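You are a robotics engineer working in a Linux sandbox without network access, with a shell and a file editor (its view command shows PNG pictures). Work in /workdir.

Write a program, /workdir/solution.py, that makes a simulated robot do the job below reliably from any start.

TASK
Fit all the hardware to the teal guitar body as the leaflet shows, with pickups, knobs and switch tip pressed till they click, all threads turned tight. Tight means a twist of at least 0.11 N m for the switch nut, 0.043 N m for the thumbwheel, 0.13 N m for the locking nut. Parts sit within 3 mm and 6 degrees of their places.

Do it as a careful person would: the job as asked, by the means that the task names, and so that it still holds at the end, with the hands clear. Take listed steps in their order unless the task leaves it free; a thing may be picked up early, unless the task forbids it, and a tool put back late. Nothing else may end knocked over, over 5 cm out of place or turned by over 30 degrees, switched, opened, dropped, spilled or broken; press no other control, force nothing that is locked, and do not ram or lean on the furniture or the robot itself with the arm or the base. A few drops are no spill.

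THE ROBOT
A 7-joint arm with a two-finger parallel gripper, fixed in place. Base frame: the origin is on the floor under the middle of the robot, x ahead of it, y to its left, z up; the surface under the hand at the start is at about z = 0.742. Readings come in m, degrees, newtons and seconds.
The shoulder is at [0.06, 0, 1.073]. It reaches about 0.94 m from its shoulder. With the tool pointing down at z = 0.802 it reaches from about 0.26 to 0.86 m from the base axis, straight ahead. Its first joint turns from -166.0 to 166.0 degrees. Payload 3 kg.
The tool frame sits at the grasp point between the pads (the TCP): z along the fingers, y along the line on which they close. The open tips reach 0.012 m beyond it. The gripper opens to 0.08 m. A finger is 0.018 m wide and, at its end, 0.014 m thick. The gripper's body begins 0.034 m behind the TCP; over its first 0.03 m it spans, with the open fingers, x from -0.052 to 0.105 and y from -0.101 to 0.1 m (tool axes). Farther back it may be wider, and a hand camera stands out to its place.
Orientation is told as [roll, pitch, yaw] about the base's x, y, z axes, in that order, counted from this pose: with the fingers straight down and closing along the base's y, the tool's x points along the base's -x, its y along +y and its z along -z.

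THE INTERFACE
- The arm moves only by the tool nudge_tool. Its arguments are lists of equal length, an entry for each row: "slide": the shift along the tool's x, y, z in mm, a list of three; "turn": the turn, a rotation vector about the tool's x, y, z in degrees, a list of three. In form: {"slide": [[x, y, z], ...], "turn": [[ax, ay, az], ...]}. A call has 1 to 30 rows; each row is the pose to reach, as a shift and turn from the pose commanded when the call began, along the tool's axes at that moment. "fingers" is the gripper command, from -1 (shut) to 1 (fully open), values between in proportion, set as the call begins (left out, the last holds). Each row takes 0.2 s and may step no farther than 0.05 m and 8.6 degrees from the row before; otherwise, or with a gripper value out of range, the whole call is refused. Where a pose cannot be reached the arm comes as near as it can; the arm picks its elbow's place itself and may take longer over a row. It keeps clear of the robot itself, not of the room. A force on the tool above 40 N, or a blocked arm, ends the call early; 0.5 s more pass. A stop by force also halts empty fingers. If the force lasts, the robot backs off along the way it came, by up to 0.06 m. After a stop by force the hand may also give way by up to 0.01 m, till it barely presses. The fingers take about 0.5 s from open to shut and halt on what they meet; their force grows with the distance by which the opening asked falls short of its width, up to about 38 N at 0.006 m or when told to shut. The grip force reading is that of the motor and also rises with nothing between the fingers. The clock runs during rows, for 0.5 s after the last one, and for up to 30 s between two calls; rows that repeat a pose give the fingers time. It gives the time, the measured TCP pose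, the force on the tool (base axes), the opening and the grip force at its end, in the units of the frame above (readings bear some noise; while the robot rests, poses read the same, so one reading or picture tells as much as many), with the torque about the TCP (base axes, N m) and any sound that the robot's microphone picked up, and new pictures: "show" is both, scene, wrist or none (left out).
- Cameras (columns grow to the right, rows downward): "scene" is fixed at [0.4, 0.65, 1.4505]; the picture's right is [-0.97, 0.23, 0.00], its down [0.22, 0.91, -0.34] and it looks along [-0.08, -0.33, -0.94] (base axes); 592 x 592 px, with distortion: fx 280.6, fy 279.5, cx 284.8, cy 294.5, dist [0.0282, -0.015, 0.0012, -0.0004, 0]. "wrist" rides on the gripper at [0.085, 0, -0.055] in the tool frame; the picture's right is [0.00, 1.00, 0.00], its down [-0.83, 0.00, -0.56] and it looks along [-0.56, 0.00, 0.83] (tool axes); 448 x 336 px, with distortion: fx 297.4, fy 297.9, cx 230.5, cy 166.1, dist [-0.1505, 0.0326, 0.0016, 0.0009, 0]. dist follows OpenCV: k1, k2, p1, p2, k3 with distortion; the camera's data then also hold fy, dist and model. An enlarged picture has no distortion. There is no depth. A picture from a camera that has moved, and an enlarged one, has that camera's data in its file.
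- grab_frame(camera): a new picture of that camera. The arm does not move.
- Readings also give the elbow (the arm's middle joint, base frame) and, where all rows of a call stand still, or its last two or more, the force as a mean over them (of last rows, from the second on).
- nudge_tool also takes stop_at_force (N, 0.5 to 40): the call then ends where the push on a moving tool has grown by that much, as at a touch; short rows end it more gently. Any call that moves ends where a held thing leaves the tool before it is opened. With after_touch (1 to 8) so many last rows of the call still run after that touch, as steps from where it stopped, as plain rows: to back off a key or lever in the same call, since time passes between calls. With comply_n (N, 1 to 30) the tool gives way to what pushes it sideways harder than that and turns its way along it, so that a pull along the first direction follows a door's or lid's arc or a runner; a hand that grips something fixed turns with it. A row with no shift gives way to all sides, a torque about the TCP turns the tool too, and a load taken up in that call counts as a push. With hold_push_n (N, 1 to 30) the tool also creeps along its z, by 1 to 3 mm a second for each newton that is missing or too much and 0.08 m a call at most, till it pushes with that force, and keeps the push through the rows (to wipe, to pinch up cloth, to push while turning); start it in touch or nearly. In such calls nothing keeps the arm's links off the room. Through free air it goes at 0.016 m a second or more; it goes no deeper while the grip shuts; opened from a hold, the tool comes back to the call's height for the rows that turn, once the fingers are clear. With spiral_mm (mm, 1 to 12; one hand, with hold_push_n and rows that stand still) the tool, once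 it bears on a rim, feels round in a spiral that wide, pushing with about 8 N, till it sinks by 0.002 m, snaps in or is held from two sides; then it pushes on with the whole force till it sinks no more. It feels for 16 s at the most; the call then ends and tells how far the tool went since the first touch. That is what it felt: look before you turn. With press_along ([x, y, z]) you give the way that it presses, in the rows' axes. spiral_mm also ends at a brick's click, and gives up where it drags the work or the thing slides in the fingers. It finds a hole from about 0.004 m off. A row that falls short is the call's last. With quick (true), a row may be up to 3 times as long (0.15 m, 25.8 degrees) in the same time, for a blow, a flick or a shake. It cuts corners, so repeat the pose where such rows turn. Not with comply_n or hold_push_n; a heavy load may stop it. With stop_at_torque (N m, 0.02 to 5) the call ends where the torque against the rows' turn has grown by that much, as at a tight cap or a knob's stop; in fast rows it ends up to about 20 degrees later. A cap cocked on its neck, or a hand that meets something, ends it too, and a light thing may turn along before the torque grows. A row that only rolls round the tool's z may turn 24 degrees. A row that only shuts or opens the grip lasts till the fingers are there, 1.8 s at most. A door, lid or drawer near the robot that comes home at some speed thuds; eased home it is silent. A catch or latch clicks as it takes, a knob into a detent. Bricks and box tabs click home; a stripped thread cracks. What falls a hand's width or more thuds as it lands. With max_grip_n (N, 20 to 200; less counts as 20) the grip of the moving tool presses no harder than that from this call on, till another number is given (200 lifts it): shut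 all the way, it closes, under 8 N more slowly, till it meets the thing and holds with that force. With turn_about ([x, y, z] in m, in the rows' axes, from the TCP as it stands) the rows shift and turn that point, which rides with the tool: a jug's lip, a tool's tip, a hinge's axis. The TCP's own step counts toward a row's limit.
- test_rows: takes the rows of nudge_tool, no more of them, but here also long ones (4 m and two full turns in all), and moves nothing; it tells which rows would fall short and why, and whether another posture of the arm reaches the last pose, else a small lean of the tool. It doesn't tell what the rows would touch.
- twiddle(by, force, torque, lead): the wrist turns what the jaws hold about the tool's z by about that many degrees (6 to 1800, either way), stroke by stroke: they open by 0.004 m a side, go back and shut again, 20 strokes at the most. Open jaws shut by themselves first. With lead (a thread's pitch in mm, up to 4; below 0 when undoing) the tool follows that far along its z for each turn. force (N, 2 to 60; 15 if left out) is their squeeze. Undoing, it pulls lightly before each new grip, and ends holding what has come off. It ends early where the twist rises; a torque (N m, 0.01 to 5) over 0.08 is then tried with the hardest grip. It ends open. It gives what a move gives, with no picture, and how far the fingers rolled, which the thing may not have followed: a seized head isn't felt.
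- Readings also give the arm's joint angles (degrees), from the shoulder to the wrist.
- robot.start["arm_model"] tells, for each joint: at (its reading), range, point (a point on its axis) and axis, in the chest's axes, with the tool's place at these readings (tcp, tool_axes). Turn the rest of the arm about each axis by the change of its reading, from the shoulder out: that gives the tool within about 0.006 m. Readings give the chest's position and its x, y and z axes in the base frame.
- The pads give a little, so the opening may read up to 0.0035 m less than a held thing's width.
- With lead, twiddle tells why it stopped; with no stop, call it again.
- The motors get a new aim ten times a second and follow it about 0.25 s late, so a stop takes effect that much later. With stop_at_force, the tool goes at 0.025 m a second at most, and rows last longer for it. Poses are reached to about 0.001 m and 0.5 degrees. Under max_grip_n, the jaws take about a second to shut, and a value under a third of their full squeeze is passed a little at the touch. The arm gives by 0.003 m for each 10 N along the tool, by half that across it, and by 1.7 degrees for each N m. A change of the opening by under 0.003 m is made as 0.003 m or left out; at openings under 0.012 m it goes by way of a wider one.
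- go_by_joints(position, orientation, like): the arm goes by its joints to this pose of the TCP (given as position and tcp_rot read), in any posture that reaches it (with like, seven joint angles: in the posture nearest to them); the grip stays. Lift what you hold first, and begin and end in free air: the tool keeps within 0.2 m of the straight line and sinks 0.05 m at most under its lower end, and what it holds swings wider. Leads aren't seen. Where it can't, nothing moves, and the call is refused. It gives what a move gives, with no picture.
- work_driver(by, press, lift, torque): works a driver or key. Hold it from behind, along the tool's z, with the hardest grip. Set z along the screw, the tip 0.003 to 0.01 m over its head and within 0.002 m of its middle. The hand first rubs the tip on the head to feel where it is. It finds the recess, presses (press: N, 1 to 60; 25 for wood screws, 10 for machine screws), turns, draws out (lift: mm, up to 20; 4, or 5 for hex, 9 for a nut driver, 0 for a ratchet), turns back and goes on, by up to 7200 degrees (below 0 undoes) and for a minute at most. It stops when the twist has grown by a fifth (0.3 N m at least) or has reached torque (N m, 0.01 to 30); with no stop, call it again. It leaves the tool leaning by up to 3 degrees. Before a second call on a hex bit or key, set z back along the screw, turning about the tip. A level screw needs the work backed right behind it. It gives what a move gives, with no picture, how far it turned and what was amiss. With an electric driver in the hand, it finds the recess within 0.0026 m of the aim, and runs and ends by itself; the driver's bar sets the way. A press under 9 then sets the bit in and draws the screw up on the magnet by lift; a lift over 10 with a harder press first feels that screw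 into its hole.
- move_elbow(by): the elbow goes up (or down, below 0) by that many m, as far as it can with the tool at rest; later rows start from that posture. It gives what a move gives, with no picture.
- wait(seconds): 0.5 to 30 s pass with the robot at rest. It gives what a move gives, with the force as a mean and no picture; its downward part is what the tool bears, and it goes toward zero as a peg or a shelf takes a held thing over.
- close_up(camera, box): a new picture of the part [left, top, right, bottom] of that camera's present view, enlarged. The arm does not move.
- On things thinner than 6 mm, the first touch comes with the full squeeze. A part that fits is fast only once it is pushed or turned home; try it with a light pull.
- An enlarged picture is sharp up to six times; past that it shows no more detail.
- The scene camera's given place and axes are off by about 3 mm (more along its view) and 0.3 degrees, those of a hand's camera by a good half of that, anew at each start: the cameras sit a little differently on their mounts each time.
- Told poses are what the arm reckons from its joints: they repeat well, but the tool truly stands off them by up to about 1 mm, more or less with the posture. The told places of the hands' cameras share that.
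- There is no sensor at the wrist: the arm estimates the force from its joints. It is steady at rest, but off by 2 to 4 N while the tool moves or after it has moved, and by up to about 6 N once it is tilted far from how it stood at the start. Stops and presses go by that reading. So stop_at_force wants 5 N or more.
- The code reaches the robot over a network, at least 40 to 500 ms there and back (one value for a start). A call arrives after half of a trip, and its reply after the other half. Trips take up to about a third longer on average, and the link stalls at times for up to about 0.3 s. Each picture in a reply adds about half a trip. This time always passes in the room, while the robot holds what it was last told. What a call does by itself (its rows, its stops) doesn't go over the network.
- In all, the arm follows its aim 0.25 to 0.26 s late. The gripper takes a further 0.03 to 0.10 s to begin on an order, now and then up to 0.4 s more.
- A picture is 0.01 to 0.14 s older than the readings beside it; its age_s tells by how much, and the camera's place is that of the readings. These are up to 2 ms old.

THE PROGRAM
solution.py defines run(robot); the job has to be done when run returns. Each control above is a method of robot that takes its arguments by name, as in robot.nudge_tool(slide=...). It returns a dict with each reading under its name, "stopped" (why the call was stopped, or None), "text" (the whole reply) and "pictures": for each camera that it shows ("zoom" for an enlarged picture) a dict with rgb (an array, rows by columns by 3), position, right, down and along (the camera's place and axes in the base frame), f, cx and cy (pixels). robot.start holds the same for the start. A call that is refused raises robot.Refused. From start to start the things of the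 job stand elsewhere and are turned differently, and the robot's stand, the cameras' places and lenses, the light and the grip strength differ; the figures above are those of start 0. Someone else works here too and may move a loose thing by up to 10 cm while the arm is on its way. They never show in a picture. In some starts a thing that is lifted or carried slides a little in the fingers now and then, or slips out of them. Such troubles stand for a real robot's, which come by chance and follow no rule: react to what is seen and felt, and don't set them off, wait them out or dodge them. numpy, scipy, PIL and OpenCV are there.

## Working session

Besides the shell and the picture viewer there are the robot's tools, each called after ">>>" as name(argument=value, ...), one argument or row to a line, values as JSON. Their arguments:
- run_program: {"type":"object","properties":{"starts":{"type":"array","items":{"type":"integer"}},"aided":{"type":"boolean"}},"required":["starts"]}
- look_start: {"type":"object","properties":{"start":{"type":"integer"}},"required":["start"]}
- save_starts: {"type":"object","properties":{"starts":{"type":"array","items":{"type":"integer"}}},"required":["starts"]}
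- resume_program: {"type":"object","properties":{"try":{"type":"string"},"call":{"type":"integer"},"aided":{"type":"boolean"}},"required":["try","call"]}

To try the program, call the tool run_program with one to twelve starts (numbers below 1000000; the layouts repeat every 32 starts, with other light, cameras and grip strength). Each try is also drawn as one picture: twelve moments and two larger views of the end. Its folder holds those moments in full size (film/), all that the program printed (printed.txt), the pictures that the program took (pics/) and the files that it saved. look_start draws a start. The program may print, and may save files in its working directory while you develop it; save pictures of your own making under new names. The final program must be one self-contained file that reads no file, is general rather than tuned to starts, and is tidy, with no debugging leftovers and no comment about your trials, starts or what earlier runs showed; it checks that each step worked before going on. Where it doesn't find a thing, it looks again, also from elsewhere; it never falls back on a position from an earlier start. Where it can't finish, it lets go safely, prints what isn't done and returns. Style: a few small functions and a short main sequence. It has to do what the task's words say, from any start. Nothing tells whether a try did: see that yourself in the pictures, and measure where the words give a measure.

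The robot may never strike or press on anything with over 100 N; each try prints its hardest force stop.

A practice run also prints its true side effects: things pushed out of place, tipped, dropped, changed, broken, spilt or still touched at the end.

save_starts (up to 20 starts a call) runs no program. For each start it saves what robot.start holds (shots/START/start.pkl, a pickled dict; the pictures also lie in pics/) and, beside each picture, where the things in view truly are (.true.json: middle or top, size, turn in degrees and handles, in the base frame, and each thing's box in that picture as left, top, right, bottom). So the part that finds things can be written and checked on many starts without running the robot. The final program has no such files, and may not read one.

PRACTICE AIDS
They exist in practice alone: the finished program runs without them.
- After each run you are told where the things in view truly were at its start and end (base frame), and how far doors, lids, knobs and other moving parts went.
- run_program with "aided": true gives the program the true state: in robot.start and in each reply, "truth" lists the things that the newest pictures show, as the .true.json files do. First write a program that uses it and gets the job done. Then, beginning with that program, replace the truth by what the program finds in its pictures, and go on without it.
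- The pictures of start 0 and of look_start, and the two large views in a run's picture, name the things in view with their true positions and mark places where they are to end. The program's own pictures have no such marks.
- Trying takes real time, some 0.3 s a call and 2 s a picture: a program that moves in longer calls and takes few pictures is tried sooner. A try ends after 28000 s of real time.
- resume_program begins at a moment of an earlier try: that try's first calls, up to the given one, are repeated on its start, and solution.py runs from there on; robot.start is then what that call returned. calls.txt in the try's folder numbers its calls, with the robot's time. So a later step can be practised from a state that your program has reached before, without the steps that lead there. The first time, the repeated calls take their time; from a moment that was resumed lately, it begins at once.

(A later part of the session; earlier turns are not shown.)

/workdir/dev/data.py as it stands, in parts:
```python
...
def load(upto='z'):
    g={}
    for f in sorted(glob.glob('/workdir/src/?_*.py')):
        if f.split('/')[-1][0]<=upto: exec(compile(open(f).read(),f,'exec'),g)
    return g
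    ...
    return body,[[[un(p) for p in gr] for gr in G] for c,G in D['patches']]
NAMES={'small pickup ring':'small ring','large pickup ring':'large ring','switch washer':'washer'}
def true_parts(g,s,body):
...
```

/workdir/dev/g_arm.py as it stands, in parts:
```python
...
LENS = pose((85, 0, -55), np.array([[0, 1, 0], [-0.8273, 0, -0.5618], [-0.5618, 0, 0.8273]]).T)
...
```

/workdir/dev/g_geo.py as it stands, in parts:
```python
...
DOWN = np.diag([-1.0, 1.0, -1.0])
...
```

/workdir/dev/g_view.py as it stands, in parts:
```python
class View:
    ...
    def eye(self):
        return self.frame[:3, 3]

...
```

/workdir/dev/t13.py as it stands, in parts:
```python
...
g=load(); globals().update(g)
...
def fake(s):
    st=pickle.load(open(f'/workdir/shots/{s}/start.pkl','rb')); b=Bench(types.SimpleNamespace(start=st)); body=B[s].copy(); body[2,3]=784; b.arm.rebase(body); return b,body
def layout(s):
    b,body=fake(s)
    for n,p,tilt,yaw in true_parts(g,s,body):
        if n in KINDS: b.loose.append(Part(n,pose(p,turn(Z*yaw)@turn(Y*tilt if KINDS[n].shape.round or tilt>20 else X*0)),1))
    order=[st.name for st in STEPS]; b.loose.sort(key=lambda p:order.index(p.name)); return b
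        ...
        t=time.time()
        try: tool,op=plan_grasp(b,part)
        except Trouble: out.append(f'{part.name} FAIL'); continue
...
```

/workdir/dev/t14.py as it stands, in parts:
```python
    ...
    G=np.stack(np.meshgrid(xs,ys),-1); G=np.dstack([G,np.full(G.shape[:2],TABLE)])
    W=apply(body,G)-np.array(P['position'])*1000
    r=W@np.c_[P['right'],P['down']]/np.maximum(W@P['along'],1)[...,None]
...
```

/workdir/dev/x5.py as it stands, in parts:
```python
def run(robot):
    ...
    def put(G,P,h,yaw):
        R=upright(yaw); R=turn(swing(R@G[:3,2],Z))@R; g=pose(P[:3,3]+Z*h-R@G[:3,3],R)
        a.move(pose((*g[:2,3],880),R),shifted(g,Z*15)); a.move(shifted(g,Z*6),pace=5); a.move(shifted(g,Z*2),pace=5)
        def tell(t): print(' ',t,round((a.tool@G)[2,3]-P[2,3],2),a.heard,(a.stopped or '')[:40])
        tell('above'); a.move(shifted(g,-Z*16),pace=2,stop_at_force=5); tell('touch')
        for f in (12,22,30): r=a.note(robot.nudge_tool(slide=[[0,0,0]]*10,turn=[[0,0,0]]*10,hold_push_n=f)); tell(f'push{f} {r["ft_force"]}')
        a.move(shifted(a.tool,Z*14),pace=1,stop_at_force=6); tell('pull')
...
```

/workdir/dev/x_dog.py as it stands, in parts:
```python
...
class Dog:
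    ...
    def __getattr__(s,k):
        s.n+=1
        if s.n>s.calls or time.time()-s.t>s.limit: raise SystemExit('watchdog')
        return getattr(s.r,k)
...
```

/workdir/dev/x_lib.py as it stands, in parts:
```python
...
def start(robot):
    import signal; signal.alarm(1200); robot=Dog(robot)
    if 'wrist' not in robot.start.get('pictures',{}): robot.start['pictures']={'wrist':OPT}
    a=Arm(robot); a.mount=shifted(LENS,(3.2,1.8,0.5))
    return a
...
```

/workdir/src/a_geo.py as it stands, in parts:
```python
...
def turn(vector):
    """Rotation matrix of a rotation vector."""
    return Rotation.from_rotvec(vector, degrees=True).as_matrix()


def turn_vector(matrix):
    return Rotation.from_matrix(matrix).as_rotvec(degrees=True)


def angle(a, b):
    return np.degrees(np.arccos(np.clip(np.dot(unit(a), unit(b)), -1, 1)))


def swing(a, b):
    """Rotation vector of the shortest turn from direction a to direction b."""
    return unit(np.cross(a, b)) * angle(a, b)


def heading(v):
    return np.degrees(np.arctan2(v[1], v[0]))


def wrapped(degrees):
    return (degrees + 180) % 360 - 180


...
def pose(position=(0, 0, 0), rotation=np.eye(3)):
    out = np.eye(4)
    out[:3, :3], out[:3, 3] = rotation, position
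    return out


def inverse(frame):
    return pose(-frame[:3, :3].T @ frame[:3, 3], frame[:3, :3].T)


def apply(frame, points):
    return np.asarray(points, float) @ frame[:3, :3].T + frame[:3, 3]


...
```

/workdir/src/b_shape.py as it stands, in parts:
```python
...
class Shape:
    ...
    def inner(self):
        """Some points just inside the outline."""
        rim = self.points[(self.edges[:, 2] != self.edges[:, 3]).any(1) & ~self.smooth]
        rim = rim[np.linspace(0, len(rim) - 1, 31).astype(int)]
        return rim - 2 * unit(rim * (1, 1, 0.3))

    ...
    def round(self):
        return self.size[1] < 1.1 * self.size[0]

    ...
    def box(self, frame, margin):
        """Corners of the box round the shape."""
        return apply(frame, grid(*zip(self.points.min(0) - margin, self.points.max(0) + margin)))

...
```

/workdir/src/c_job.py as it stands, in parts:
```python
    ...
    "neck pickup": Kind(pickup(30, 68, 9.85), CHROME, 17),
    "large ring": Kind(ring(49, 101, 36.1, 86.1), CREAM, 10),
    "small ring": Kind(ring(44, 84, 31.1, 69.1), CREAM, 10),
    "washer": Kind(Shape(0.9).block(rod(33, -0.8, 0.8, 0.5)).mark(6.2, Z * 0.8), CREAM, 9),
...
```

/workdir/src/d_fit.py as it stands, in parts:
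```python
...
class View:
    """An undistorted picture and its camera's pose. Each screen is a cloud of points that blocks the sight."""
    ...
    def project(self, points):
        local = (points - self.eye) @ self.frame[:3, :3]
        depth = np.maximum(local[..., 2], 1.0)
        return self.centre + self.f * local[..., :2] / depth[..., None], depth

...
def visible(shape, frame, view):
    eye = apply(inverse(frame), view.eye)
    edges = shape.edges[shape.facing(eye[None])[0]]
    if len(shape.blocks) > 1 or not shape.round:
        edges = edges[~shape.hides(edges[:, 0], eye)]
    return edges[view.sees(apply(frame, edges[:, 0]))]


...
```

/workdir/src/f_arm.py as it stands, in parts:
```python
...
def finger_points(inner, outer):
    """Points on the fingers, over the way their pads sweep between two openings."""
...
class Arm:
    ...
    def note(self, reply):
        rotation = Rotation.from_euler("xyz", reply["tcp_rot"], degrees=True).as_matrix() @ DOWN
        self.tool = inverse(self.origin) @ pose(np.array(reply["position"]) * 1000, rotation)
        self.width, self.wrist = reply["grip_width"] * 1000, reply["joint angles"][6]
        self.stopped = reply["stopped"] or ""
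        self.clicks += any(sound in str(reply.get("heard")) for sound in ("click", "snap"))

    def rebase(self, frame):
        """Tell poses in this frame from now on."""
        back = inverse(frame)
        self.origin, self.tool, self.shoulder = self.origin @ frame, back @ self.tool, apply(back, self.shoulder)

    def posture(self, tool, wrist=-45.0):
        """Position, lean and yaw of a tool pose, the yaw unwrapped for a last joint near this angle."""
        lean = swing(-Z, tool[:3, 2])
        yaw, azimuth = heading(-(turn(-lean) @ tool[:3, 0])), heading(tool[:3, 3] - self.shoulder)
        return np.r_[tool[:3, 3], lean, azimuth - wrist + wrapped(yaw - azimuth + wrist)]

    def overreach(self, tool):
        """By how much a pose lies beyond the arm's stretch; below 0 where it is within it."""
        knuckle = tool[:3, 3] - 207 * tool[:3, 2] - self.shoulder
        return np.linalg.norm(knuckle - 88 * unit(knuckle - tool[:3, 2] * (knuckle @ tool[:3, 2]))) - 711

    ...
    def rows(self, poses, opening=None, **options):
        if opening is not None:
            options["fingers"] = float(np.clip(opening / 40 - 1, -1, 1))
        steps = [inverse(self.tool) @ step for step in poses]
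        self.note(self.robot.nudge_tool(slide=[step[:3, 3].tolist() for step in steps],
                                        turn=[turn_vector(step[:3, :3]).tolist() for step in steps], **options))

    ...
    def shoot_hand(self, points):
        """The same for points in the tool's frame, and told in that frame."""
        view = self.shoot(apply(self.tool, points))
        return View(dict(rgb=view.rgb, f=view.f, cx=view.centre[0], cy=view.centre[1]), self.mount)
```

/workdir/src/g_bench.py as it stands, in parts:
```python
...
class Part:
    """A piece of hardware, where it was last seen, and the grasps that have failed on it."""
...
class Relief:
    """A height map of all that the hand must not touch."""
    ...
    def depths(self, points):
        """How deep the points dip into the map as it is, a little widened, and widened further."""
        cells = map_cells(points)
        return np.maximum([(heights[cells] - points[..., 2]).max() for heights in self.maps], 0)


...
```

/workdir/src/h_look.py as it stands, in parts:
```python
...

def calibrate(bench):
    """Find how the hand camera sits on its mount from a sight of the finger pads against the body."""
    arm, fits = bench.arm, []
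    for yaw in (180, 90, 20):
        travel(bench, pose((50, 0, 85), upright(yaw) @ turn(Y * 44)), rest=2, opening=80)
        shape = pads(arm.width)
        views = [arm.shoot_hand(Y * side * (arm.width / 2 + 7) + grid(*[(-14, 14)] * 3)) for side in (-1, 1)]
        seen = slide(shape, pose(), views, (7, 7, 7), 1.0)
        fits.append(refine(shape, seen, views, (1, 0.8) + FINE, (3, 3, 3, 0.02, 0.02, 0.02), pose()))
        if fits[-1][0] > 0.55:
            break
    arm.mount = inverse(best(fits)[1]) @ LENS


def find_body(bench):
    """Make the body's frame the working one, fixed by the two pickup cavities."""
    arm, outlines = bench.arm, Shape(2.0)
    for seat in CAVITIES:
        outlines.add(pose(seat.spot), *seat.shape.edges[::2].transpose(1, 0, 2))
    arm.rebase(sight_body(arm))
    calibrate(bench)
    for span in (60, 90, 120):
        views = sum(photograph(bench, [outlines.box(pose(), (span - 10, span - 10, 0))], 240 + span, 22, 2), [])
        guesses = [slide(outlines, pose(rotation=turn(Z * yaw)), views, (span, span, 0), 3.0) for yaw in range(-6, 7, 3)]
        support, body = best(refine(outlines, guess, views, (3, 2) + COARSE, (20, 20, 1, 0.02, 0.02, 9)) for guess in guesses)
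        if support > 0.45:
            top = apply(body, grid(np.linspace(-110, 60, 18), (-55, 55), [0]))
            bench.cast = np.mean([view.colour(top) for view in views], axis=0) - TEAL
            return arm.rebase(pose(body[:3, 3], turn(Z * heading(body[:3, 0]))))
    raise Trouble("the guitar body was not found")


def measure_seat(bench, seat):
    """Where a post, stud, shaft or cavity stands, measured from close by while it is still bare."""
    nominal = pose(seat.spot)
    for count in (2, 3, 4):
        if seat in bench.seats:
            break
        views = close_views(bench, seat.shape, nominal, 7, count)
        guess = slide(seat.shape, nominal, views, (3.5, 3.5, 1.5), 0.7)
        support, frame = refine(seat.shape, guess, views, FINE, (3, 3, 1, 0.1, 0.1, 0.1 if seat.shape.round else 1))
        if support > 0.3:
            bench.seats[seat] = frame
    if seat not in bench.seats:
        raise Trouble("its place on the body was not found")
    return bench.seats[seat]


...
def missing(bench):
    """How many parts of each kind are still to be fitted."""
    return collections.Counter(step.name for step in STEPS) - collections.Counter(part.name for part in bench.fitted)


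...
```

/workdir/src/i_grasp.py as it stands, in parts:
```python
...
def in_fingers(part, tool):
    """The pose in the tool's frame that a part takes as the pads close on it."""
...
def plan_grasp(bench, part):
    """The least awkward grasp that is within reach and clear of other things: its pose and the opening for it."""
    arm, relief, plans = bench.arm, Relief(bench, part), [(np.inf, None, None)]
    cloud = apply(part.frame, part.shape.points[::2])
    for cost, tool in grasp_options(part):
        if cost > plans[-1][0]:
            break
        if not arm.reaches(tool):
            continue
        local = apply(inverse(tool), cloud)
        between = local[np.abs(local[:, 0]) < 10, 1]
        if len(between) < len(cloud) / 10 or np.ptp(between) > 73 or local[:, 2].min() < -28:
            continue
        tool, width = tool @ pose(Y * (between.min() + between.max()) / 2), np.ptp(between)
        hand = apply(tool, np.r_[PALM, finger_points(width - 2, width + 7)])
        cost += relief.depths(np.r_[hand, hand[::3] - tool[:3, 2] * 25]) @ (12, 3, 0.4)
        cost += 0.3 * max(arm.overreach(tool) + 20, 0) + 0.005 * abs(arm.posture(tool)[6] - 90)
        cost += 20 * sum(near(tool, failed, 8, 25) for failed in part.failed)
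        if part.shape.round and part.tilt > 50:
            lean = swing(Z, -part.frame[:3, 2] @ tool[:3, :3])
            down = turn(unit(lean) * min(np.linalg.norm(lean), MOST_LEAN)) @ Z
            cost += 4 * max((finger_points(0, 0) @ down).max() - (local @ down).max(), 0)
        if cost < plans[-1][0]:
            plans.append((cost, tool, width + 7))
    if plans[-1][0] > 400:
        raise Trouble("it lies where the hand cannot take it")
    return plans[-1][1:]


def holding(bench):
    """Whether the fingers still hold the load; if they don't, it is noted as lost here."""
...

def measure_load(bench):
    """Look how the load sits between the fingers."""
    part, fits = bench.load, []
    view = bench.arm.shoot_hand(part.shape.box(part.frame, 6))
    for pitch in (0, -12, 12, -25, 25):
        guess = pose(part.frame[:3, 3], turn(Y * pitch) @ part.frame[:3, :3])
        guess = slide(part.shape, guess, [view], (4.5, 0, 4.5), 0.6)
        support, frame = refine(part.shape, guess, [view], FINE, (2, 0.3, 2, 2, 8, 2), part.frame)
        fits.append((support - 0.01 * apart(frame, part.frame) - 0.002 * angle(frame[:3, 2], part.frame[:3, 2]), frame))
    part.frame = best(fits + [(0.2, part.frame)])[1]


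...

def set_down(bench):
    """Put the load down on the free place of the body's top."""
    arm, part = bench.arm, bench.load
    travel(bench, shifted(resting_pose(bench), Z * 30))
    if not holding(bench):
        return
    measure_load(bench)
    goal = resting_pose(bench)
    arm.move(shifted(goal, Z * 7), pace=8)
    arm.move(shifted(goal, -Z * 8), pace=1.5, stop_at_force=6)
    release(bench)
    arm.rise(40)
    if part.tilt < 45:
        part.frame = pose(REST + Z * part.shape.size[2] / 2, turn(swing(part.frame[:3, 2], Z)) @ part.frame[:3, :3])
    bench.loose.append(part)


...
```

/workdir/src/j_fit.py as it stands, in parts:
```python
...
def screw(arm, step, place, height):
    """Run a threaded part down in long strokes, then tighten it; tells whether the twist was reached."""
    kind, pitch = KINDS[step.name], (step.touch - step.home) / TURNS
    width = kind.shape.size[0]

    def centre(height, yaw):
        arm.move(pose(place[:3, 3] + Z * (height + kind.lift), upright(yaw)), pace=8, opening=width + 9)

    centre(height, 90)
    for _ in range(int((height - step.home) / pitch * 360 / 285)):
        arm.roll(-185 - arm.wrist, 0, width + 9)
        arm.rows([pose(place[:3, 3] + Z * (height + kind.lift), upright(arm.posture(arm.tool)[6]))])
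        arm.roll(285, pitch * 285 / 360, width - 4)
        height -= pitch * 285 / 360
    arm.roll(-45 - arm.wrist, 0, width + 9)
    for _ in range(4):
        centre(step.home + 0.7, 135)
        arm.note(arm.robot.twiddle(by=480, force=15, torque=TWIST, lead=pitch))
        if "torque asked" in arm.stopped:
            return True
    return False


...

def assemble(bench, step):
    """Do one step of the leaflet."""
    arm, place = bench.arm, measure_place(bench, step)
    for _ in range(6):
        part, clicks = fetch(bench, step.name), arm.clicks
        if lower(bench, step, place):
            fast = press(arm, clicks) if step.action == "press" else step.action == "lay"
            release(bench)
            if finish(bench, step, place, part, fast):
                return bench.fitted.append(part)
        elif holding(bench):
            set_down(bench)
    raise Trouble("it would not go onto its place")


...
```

```bash
cd /workdir; cat > dev/harness.py <<'E'


# ================================================================ practice harness
import pickle, time, os, signal, sys, traceback, re
np.set_printoptions(precision=1, suppress=True, linewidth=220)
LOG=open('log.txt','w'); H=dict(depth=0,t=0,n=0,truth=[],tag=[],shots=[],ov=0,bench=None,last={})
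TN={'small pickup ring':'small ring','large pickup ring':'large ring','switch washer':'washer'}
def log(*a): print(f"{H['t']:6.0f} {H['n']:4d}",' '*H['depth'],*a,file=LOG,flush=True)
class Dog:
    def __init__(s,r,limit,calls):
        s.r,s.t0,s.limit,s.calls,s.start,s.Refused=r,time.time(),limit,calls,r.start,r.Refused; signal.alarm(limit+600)
    def __getattr__(s,k):
        if H['n']>s.calls or time.time()-s.t0>s.limit: raise SystemExit('watchdog')
        def call(**kw):
            H['n']+=1
            try: r=getattr(s.r,k)(**kw)
            except s.Refused as e: log('REFUSED',k,e); raise
            H['t']=r.get('time_s',H['t']); H['last']=r
            if r.get('truth') is not None: H['truth']=r['truth']
            if r.get('heard'): log('heard',r['heard'])
            if k=='twiddle': log('twiddle',r['text'][:330].replace('\n',' | '))
            elif r.get('stopped'): log('stop',k,r['stopped'][:70],'F',np.array(r['ft_force']),'at',(inverse(H['bench'].arm.origin)@np.r_[np.array(r['position'])*1000,1])[:3])
            elif k=='nudge_tool' and 'short' in r['text']: log('short',r['text'][:200].replace('\n',' | '))
            return r
        return call
def true_near(name,frame):
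    T=H['truth']; T=T['things'] if isinstance(T,dict) else T; o=H['bench'].arm.origin; out=[]
    for t in T:
        if 'centre' not in t: continue
        d=frame[:3,3]-apply(inverse(o),np.array(t['centre'])*1000)
        if np.linalg.norm(d)<30: out.append((np.linalg.norm(d),f"[{TN.get(t['name'],t['name'])} err {d} tilt {t.get('tilt')} yaw {wrapped(t.get('yaw',0)-heading(o[:3,0])):.0f}]"))
    return min(out)[1] if out else '[no truth]'
def P(f): return f'{f[:3,3]} tilt {angle(f[:3,2],Z):.0f} yaw {heading(f[:3,0]):.0f}'
def G(f): return f'{f[:3,3]} axis {turn_vector(turn(swing(-Z,f[:3,2])))}'
def show(name,sh,T,vs):
    for v in vs:
        I=v.rgb[...,::-1].copy()
        for p in v.project(apply(T,visible(sh,T,v)[::2,0]))[0]: cv2.circle(I,(int(p[0]*8+.5),int(p[1]*8+.5)),7,(0,0,255),-1,cv2.LINE_AA,3)
        H['ov']+=1; cv2.imwrite(f"o{H['ov']:03d}_{name.replace(' ','')}.jpg",I[::-1,::-1],[1,80])
_vinit=View.__init__
def vinit(s,picture,frame,screens=()):
    _vinit(s,picture,frame,screens); H['views']=H.get('views',[])[-7:]+[s]
    H['shots'].append(dict(jpg=cv2.imencode('.jpg',s.rgb[...,::-1],[1,95])[1],f=s.f,c=s.centre,frame=frame,clear=cv2.imencode('.png',s.clear)[1],tag=list(H['tag']),n=H['n'],truth=H['truth']))
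View.__init__=vinit
def wrap(name,before=None,after=None):
    fn=globals()[name]
    def w(*a,**k):
        tag=before(*a,**k) if before else None
        if tag is not None: log(name,tag); H['depth']+=1
        H['tag'].append((name,H['n'],str(tag)))
        try: r=fn(*a,**k)
        except Trouble as e: log(name,'TROUBLE',e); raise
        finally:
            H['tag'].pop()
            if tag is not None: H['depth']-=1
        if after:
            m=after(r,*a,**k)
            if m is not None: log(name,'->',m)
        return r
    globals()[name]=w
def a_views(r,*a,**k): H['close']=r; H['supports']=[]
def a_refine(r,*a,**k): H['support']=r[0]; H.setdefault('supports',[]).append(round(r[0],2))
def a_inspect(r,b,p):
    show(('in_' if r else 'no_')+p.name,p.shape,p.frame,H['close']); return f"{p.name} {r} score {p.score:.2f} {H['supports'][:1]+H['supports'][-5:]} {P(p.frame)} {true_near(p.name,p.frame)}"
def a_seat(r,b,s):
    if s in H.setdefault('seen',[]): return None
    H['seen'].append(s); show('seat',s.shape,r,H['close']); return f"{s.spot} off {r[:3,3]-s.spot} yaw {heading(r[:3,0]):.1f} {H['supports']}"
def b_load(b): H['was']=b.load.frame; H['supports']=[]
def a_load(r,b):
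    p=b.load; show('hand_'+p.name,p.shape,p.frame,H['views'][-1:]); return f"{G(p.frame)} was {H['was'][:3,3]} w {b.arm.width:.1f} {H['supports']} {true_near(p.name,b.arm.tool@p.frame)}"
def a_survey(r,b,c):
    return f"cpu {time.process_time():.0f} clutter {len(b.clutter)} "+'; '.join(f'{p.name} {p.score:.2f} {p.frame[:3,3].round().astype(int)} {p.tilt:.0f}' for p in b.loose if np.abs(p.frame[:2,3]-c).max()<160)
def a_plan(r,b,p):
    tool,op=r; return f"lean {angle(tool[:3,2],-Z):.0f} yaw {b.arm.posture(tool)[6]:.0f} open {op:.0f} {G(inverse(tool)@p.frame)} depths {Relief(b,p).depths(apply(tool,np.r_[PALM,finger_points(op-9,op)]))} reach {b.arm.overreach(tool):.0f}"
def a_travel(r,b,goal,**k):
    if not r: return f"MISSED {goal[:3,3]} at {b.arm.tool[:3,3]} joints {H['last'].get('joint angles')}"
def b_find(b): H['bench']=b; return ''
def where(b):
    p=b.load; return f"w {b.arm.width:.1f} part at {P(b.arm.tool@p.frame)}" if p else f"w {b.arm.width:.1f} empty"
wrap('refine',None,a_refine); wrap('close_views',None,a_views); wrap('inspect',None,a_inspect); wrap('measure_seat',None,a_seat); wrap('measure_load',b_load,a_load)
wrap('survey',lambda b,c:np.round(c),a_survey); wrap('plan_grasp',None,a_plan); wrap('travel',None,a_travel)
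wrap('find_body',b_find,lambda r,b:f"{P(b.arm.origin)} support {H['support']:.2f} cast {(b.cast*100).round()} shoulder {b.arm.shoulder}")
wrap('calibrate',None,lambda r,b:f"{(b.arm.mount@inverse(LENS))[:3,3]} {H['supports']}")
wrap('assemble',lambda b,s:f'==== {s.name} {s.seats[0].spot}',lambda r,b,s:f'cpu {time.process_time():.0f} real {time.time()-H["t0"]:.0f}')
wrap('pick',None,lambda r,b,p:f'{r} {where(b)}'); wrap('set_down',lambda b:''); wrap('topple',lambda b,p:'')
wrap('lower',None,lambda r,b,s,pl:f'{r} {where(b)} place {pl[:3,3]}'); wrap('press',None,lambda r,a,c:f"{r} tool {a.tool[:3,3]} {where(H['bench'])}")
wrap('screw',lambda a,s,p,h:f'from {h:.1f}',lambda r,*a:r); wrap('finish',None,lambda r,*a:r); wrap('push',lambda b,p:'')
_run=run
def run(robot):
    H['t0']=time.time(); m=re.search(r'start(\d+)',os.getcwd()); log(os.getcwd(),os.cpu_count())
    SETUP(robot)
    try: _run(Dog(robot,LIMIT,3500))
    except BaseException: log(traceback.format_exc()); print(traceback.format_exc()[-600:])
    finally:
        pickle.dump(dict(shots=H['shots'],origin=H['bench'].arm.origin),open('shots.pkl','wb')); print('real',round(time.time()-H['t0']),'cpu',round(time.process_time()),'robot',round(H['t']),'calls',H['n'])
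LIMIT=4500
def SETUP(robot): pass
E
cat > dev/dry.py <<'E'
# kinematic stand-in: exercises the motion code with perception replaced by the truth
from t13 import *
import os
os.makedirs('/tmp/dry',exist_ok=True); os.chdir('/tmp/dry')
s=int(sys.argv[1]); L=layout(s); st=pickle.load(open(f'/workdir/shots/{s}/start.pkl','rb')); body=L.arm.origin
class Fake:
    Refused=ValueError
    def __init__(f): f.start=st; f.T=body@L.arm.tool; f.w=80; f.j=st['joint angles'][6]; f.t=0; f.jr=[0,0]
    def reply(f,**k):
        return dict(dict(position=f.T[:3,3]/1000,tcp_rot=Rotation.from_matrix(f.T[:3,:3]@DOWN).as_euler('xyz',degrees=True),grip_width=f.w/1000,stopped=None,text='',time_s=f.t,ft_force=[0,0,0],**{'joint angles':[0]*6+[f.j]}),**k)
    def nudge_tool(f,slide,turn,fingers=None,stop_at_force=None):
        assert 1<=len(slide)<=30,len(slide); T0=f.T; prev=np.eye(4); extra={}
        for a,b in zip(slide,turn):
            T=pose(a,g['turn'](b)); d=inverse(prev)@T; tv=turn_vector(d[:3,:3]); prev=T
            assert np.linalg.norm(d[:3,3])<=50,d[:3,3]; assert np.linalg.norm(tv)<=(24 if np.linalg.norm(tv[:2])<.05 else 8.6),tv
            N=T0@T; f.j+=tv[2]+wrapped(heading(N[:3,3]-(60,0,0))-heading(f.T[:3,3]-(60,0,0))); f.T=N; f.t+=.2; f.jr=[min(f.jr[0],f.j),max(f.jr[1],f.j)]
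        f.t+=.5
        if fingers is not None: f.w=(fingers+1)*40
        if fingers==-1 and f.part: f.w=np.ptp(apply(in_fingers(f.part,inverse(body)@f.T),f.part.shape.points)[:,1])-1
        if stop_at_force in (20,30): extra['heard']='snap'
        return f.reply(**extra)
    def twiddle(f,**k): f.t+=20; return f.reply(stopped='torque asked')
    def close_up(f,camera,box):
        C=f.T@LENS; return dict(pictures=dict(zoom=dict(rgb=np.zeros((336,448,3),np.uint8),f=900,cx=224,cy=168,right=C[:3,0],down=C[:3,1],along=C[:3,2])))
F=Fake(); F.part=None
def fb(b): b.arm.rebase(body); b.loose=L.loose; [b.seats.__setitem__(x,pose(x.spot)) for q in STEPS for x in q.seats]; b.loose+=[Part(n,pose((250+40*k,-120,-36)),1) for k,n in enumerate((missing(b)-collections.Counter(p.name for p in b.loose)).elements())]
def insp(b,p): g['close_views'](b,p.shape,p.frame,12); F.part=p; return True
def ml(b): b.arm.shoot_hand(b.load.shape.box(b.load.frame,6))
g.update(find_body=fb,inspect=insp,measure_load=ml,survey=lambda b,c:g['photograph'](b,[np.array([[*c,-30.]])],385,24,4))
exec(open('/workdir/dev/harness.py').read().replace("H['support']","0"),g); g['H']['supports']=[]; g['run'](F); print(F.jr)
E
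cd dev; timeout 550 python3 dry.py 12; cut -c1-170 /tmp/dry/log.txt | grep -v "inspect\|measure_load\|survey" | head -50
```

```text
Traceback (most recent call last):
  File "/workdir/dev/dry.py", line 30, in <module>
    exec(open('/workdir/dev/harness.py').read().replace("H['support']","0"),g); g['H']['supports']=[]; g['run'](F); print(F.jr)
    ~~~~^^^^^^^^^^^^^^^^^^^^^^^^^^^^^^^^^^^^^^^^^^^^^^^^^^^^^^^^^^^^^^^^^^^^^^
  File "<string>", line 62
    def a_refine(r,*a,**k): 0=r[0]; H.setdefault('supports',[]).append(round(r[0],2))
                            ^
SyntaxError: cannot assign to literal here. Maybe you meant '==' instead of '='?
cut: /tmp/dry/log.txt: No such file or directory
```

```bash
cd /workdir/dev; sed -i "s/.replace(\"H\['support'\]\",\"0\"),g); g\['H'\]\['supports'\]=\[\]/,g); g['H'].update(supports=[],support=0)/" dry.py; timeout 550 python3 dry.py 12; cut -c1-170 /tmp/dry/log.txt | grep -v "inspect\|measure_load\|survey" | head -50
```

```text
nt call last):
  File "<string>", line 92, in run
  File "/workdir/src/j_fit.py", line 137, in run
    assemble(bench, step)
    ~~~~~~~~^^^^^^^^^^^^^
  File "<string>", line 51, in w
  File "/workdir/src/j_fit.py", line 107, in assemble
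    arm, place = bench.arm, measure_place(bench, step)
                            ~~~~~~~~~~~~~^^^^^^^^^^^^^
  File "/workdir/src/h_look.py", line 86, in measure_place
    frames = [measure_seat(bench, seat) for seat in step.seats]
              ~~~~~~~~~~~~^^^^^^^^^^^^^
  File "<string>", line 57, in w
  File "<string>", line 67, in a_seat
KeyError: 'close'

real 0 cpu 1 robot 49 calls 32
[np.float64(-188.72522978054602), np.float64(91.46895843524136)]
     0    0  /tmp/dry 2
     0    0  find_body 
     0    0  find_body -> [325.3 479.1 784. ] tilt 0 yaw -45 support 0.00 cast [0. 0. 0.] shoulder [ 151.3 -526.3  289. ]
    49   32  assemble ==== thumbwheel (66, 37, 0)
    49   32  Traceback (most recent call last):
  File "<string>", line 92, in run
  File "/workdir/src/j_fit.py", line 137, in run
    assemble(bench, step)
    ~~~~~~~~^^^^^^^^^^^^^
  File "<string>", line 51, in w
  File "/workdir/src/j_fit.py", line 107, in assemble
    arm, place = bench.arm, measure_place(bench, step)
                            ~~~~~~~~~~~~~^^^^^^^^^^^^^
  File "/workdir/src/h_look.py", line 86, in measure_place
    frames = [measure_seat(bench, seat) for seat in step.seats]
              ~~~~~~~~~~~~^^^^^^^^^^^^^
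  File "<string>", line 57, in w
  File "<string>", line 67, in a_seat
KeyError: 'close'
```

```bash
cd /workdir/dev; sed -i "s/update(supports=\[\],support=0)/update(supports=[],support=0,close=[])/" dry.py; timeout 550 python3 dry.py 12; cut -c1-150 /tmp/dry/log.txt | grep -v "inspect\|measure_\|survey\|finish\|assemble -" | head -40
```

```text
Stopped at the bridge pickup: it could not be picked up. Not fitted: bridge pickup, neck pickup, large ring, small ring, washer, switch nut, switch tip, volume knob, volume knob, tone knob, tone knob.
real 6 cpu 7 robot 903 calls 497
[np.float64(-188.72522978054602), np.float64(100.00000000000009)]
     0    0  /tmp/dry 2
     0    0  find_body 
     0    0  find_body -> [325.3 479.1 784. ] tilt 0 yaw -45 support 0.00 cast [0. 0. 0.] shoulder [ 151.3 -526.3  289. ]
    49   32  assemble ==== thumbwheel (66, 37, 0)
    57   36   plan_grasp -> lean 0 yaw 60 open 26 [ 0. -0.  9.] axis [0. 0. 0.] depths [0. 0. 0.] reach -222
    65   41   pick -> True w 18.0 part at [241.  33.   9.] tilt 0 yaw -0
    73   46   lower -> True w 18.0 part at [66.  37.   3.5] tilt 0 yaw 30 place [66. 37.  0.]
    73   47   screw from 9.5
   154   72    twiddle 
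   154   72   screw -> True
   161   77  assemble ==== thumbwheel (66, -37, 0)
   166   81   plan_grasp -> lean 0 yaw 110 open 26 [0. 0. 9.] axis [0. 0. 0.] depths [0. 0. 0.] reach -270
   174   86   pick -> True w 18.0 part at [241.  -16.5   9. ] tilt 0 yaw -0
   181   91   lower -> True w 18.0 part at [ 66.  -37.    3.5] tilt 0 yaw -20 place [ 66. -37.   0.]
   182   92   screw from 9.5
   262  117    twiddle 
   262  117   screw -> True
   269  122  assemble ==== spacer (115, 41, 0)
   274  126   plan_grasp -> lean 0 yaw 50 open 22 [ 0. -0.  9.] axis [0. 0. 0.] depths [0. 0. 0.] reach -363
   283  131   pick -> True w 14.0 part at [ 250. -120.   -1.] tilt 0 yaw 0
   291  136   lower -> True w 14.0 part at [115.  41.   4.] tilt 0 yaw 40 place [115.  41.   0.]
   297  142  assemble ==== spacer (115, -41, 0)
   303  146   plan_grasp -> lean 0 yaw 40 open 22 [0. 0. 9.] axis [0. 0. 0.] depths [0. 0. 0.] reach -353
   310  151   pick -> True w 14.0 part at [ 290. -120.   -1.] tilt 0 yaw 0
   318  156   lower -> True w 14.0 part at [115. -41.   4.] tilt 0 yaw 50 place [115. -41.   0.]
   324  162  assemble ==== tailpiece (115, 41, 0)
   333  166   plan_grasp -> lean 24 yaw 51 open 28 [30.6  3.9  8.2] axis [17.5 16.3  0. ] depths [0. 0. 0.] reach -56
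   341  171   pick -> True w 17.0 part at [300.5 233.   -3.1] tilt 17 yaw 143
   341  171   set_down 
   357  181   plan_grasp -> lean 0 yaw 101 open 25 [0. 0. 7.] axis [0. 0. 0.] depths [0. 0. 0.] reach -359
   364  186   pick -> True w 17.0 part at [  72.  -100.    42.5] tilt 0 yaw -169
   370  191   lower -> True w 17.0 part at [115.    0.   16.4] tilt 0 yaw -180 place [115.   0.   0.]
   377  197  assemble ==== locking nut (115, 41, 0)
   382  201   plan_grasp -> lean 0 yaw 90 open 25 [ 0.  0. 13.] axis [0. 0. 0.] depths [0. 0. 0.] reach -200
   388  206   pick -> True w 17.0 part at [337.2  33.    6. ] tilt 0 yaw 0
   394  211   lower -> True w 17.0 part at [115.   41.   25.4] tilt 0 yaw 0 place [115.  41.   0.]
   395  212   screw from 31.4
   475  237    twiddle 
   475  237   screw -> True
   482  242  assemble ==== locking nut (115, -41, 0)
```

```bash
cd /workdir/dev; cut -c1-190 /tmp/dry/log.txt | sed -n '/==== bridge pickup/,$p' | head -12
```

```text
   670  345  assemble ==== bridge pickup (15.3, 0, 0)
   670  345   measure_seat -> (15.3, 0, 0) off [0. 0. 0.] yaw 0.0 []
   679  349   inspect -> bridge pickup True score 1.00 [] [-277.3  219.   -31. ] tilt 0 yaw 165 [no truth]
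   679  349   plan_grasp -> lean 48 yaw 255 open 42 [-12.8   0.   17. ] axis [  0. -48.   0.] depths [0. 0. 0.] reach -8
   693  355   pick -> True w 34.0 part at [-277.3  219.     4. ] tilt 0 yaw 165
   693  355   set_down 
   698  357    measure_load -> [-12.7   0.   17. ] axis [  0. -48.   0.] was [-12.7   0.   17. ] w 34.0 [] [no truth]
   712  365   inspect -> bridge pickup True score 1.00 [] [  72.  -100.    13.2] tilt 0 yaw -169 [no truth]
   712  365   plan_grasp -> lean 48 yaw 101 open 42 [-12.8  -0.   17. ] axis [-0. 48.  0.] depths [0. 0. 0.] reach -428
   718  370   pick -> True w 34.0 part at [  72.  -100.    48.2] tilt 0 yaw -169
   718  370   set_down 
   719  372    measure_load -> [-12.8   0.   17. ] axis [ 0. 48.  0.] was [-12.8   0.   17. ] w 34.0 [] [no truth]
```

```bash
cd /workdir; sed -i 's/if len(between) < len(cloud) \/ 10 or/if len(between) < 12 or/' src/i_grasp.py; cd dev; for s in 12 30 1; do timeout 550 python3 dry.py $s; done; (timeout 550 python3 t13.py $(seq 0 15) > /tmp/p1.txt 2>&1 &  timeout 550 python3 t13.py $(seq 16 31) > /tmp/p2.txt 2>&1; wait); cat /tmp/p1.txt /tmp/p2.txt | tr ';' '\n' | grep -v "switch tip\|small ring" | tr '\n' ';' | sed 's/ d\[0. 0.\]//g' | cut -c1-2600
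```

```text
All the hardware is fitted.
real 8 cpu 9 robot 1135 calls 629
[np.float64(-188.72522978054602), np.float64(100.00000000000013)]
All the hardware is fitted.
real 7 cpu 8 robot 1118 calls 614
[np.float64(-185.00000000000009), np.float64(102.8942164901551)]
All the hardware is fitted.
real 20 cpu 21 robot 1199 calls 663
[np.float64(-188.2646837569124), np.float64(100.00000000000009)]
1;2; spacer(0) L24 H24 m0 x3 w22 d[0. 5.] 5s; bridge pickup(0) L18 H18 m18 x-0 w48 0s;3; tailpiece(25) L7 H18 m18 x0 w27 0s; locking nut FAIL;5; neck pickup(0) L27 H27 m27 x0 w46 1s;7;8; spacer(0) L9 H9 m9 x0 w23 d[1. 1.] 1s;11;12; tailpiece(0) L24 H24 m18 x31 w28 1s; bridge pickup(0) L40 H40 m0 x0 w42 0s;13; neck pickup(0) L24 H24 m18 x0 w45 1s;14; bridge pickup(0) L27 H27 m27 x0 w50 0s;15;16; neck pickup(0) L48 H48 m0 x0 w37 0s;17; tailpiece(24) L6 H18 m18 x-0 w27 0s; neck pickup(0) L47 H47 m36 x20 w54 d[1. 1.] 2s;18; locking nut(0) L30 H30 m16 x3 w28 d[4. 4.] 7s; neck pickup(0) L27 H27 m36 x-0 w54 1s;19; bridge pickup(0) L30 H30 m25 x26 w55 1s;20; neck pickup(0) L18 H18 m22 x0 w48 0s;21; bridge pickup(0) L27 H27 m27 x-26 w50 1s;22; bridge(0) L9 H9 m15 x-0 w25 d[1. 1.] 0s; bridge pickup(0) L18 H18 m18 x0 w48 0s; neck pickup(0) L49 H49 m31 x20 w52 d[7. 9.] 3s;23; bridge(0) L32 H32 m24 x0 w33 0s; neck pickup(0) L32 H32 m24 x-10 w52 2s; volume knob(85) L38 H48 m0 x-0 w32 0s;24; neck pickup(0) L27 H27 m27 x0 w46 0s;25; bridge(0) L36 H36 m18 x26 w25 2s; bridge pickup(0) L24 H24 m18 x-0 w50 1s;26; neck pickup(0) L48 H48 m0 x10 w37 0s;27; spacer FAIL; locking nut(130) L42 H88 m0 x-0 w25 0s; bridge(0) L0 H0 m24 x0 w30 0s; neck pickup(0) L48 H48 m0 x0 w37 0s;28;29; bridge pickup(0) L27 H27 m27 x0 w50 0s; neck pickup(0) L0 H0 m24 x-0 w47 0s;30; bridge pickup(0) L18 H18 m18 x-0 w48 0s; neck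 pickup(0) L40 H40 m0 x0 w37 0s; tone knob(37) L37 H0 m0 x-0 w32 0s;31; tailpiece(0) L26 H26 m18 x15 w32 1s;
```

```bash
cd /workdir; cat > dev/build.py <<'E'
# build.py [plan]  plan: python dict start -> step indices (default: all); 'final' writes the bare program
import sys,glob,pickle,numpy as np
src=''.join(open(f).read() for f in sorted(glob.glob('/workdir/src/?_*.py')))
if sys.argv[1:2]!=['final']:
    plan=eval(sys.argv[1]) if len(sys.argv)>1 else {}
    keys={tuple(np.round(pickle.load(open(f'/workdir/shots/{s}/start.pkl','rb'))['pictures']['scene']['position'],4).tolist()):list(v) for s,v in plan.items() if s!='*'}
    src+=open('/workdir/dev/harness.py').read()+f'''
def SETUP(robot):
    keep={keys}.get(tuple(np.round(robot.start['pictures']['scene']['position'],4).tolist()),{list(plan.get('*',range(19)))})
    log('steps',keep); ALL=list(STEPS); done=[ALL[k] for k in keep]; inner=assemble
    def some(b,s):
        if not any(s is d for d in done): return
        try: inner(b,s)
        except Trouble:
            if holding(b): set_down(b)
    globals()['assemble']=some
'''
    if len(sys.argv)>2: src+=open(sys.argv[2]).read()
open('/workdir/solution.py','w').write(src); compile(src,'s','exec'); print(len(src.splitlines()),'lines')
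E
python3 dev/build.py "{**{s:range(8) for s in (0,1,2,4)},**{s:range(8,12) for s in (6,13,14,30)},'*':range(12,19)}"
```

```text
1467 lines
```

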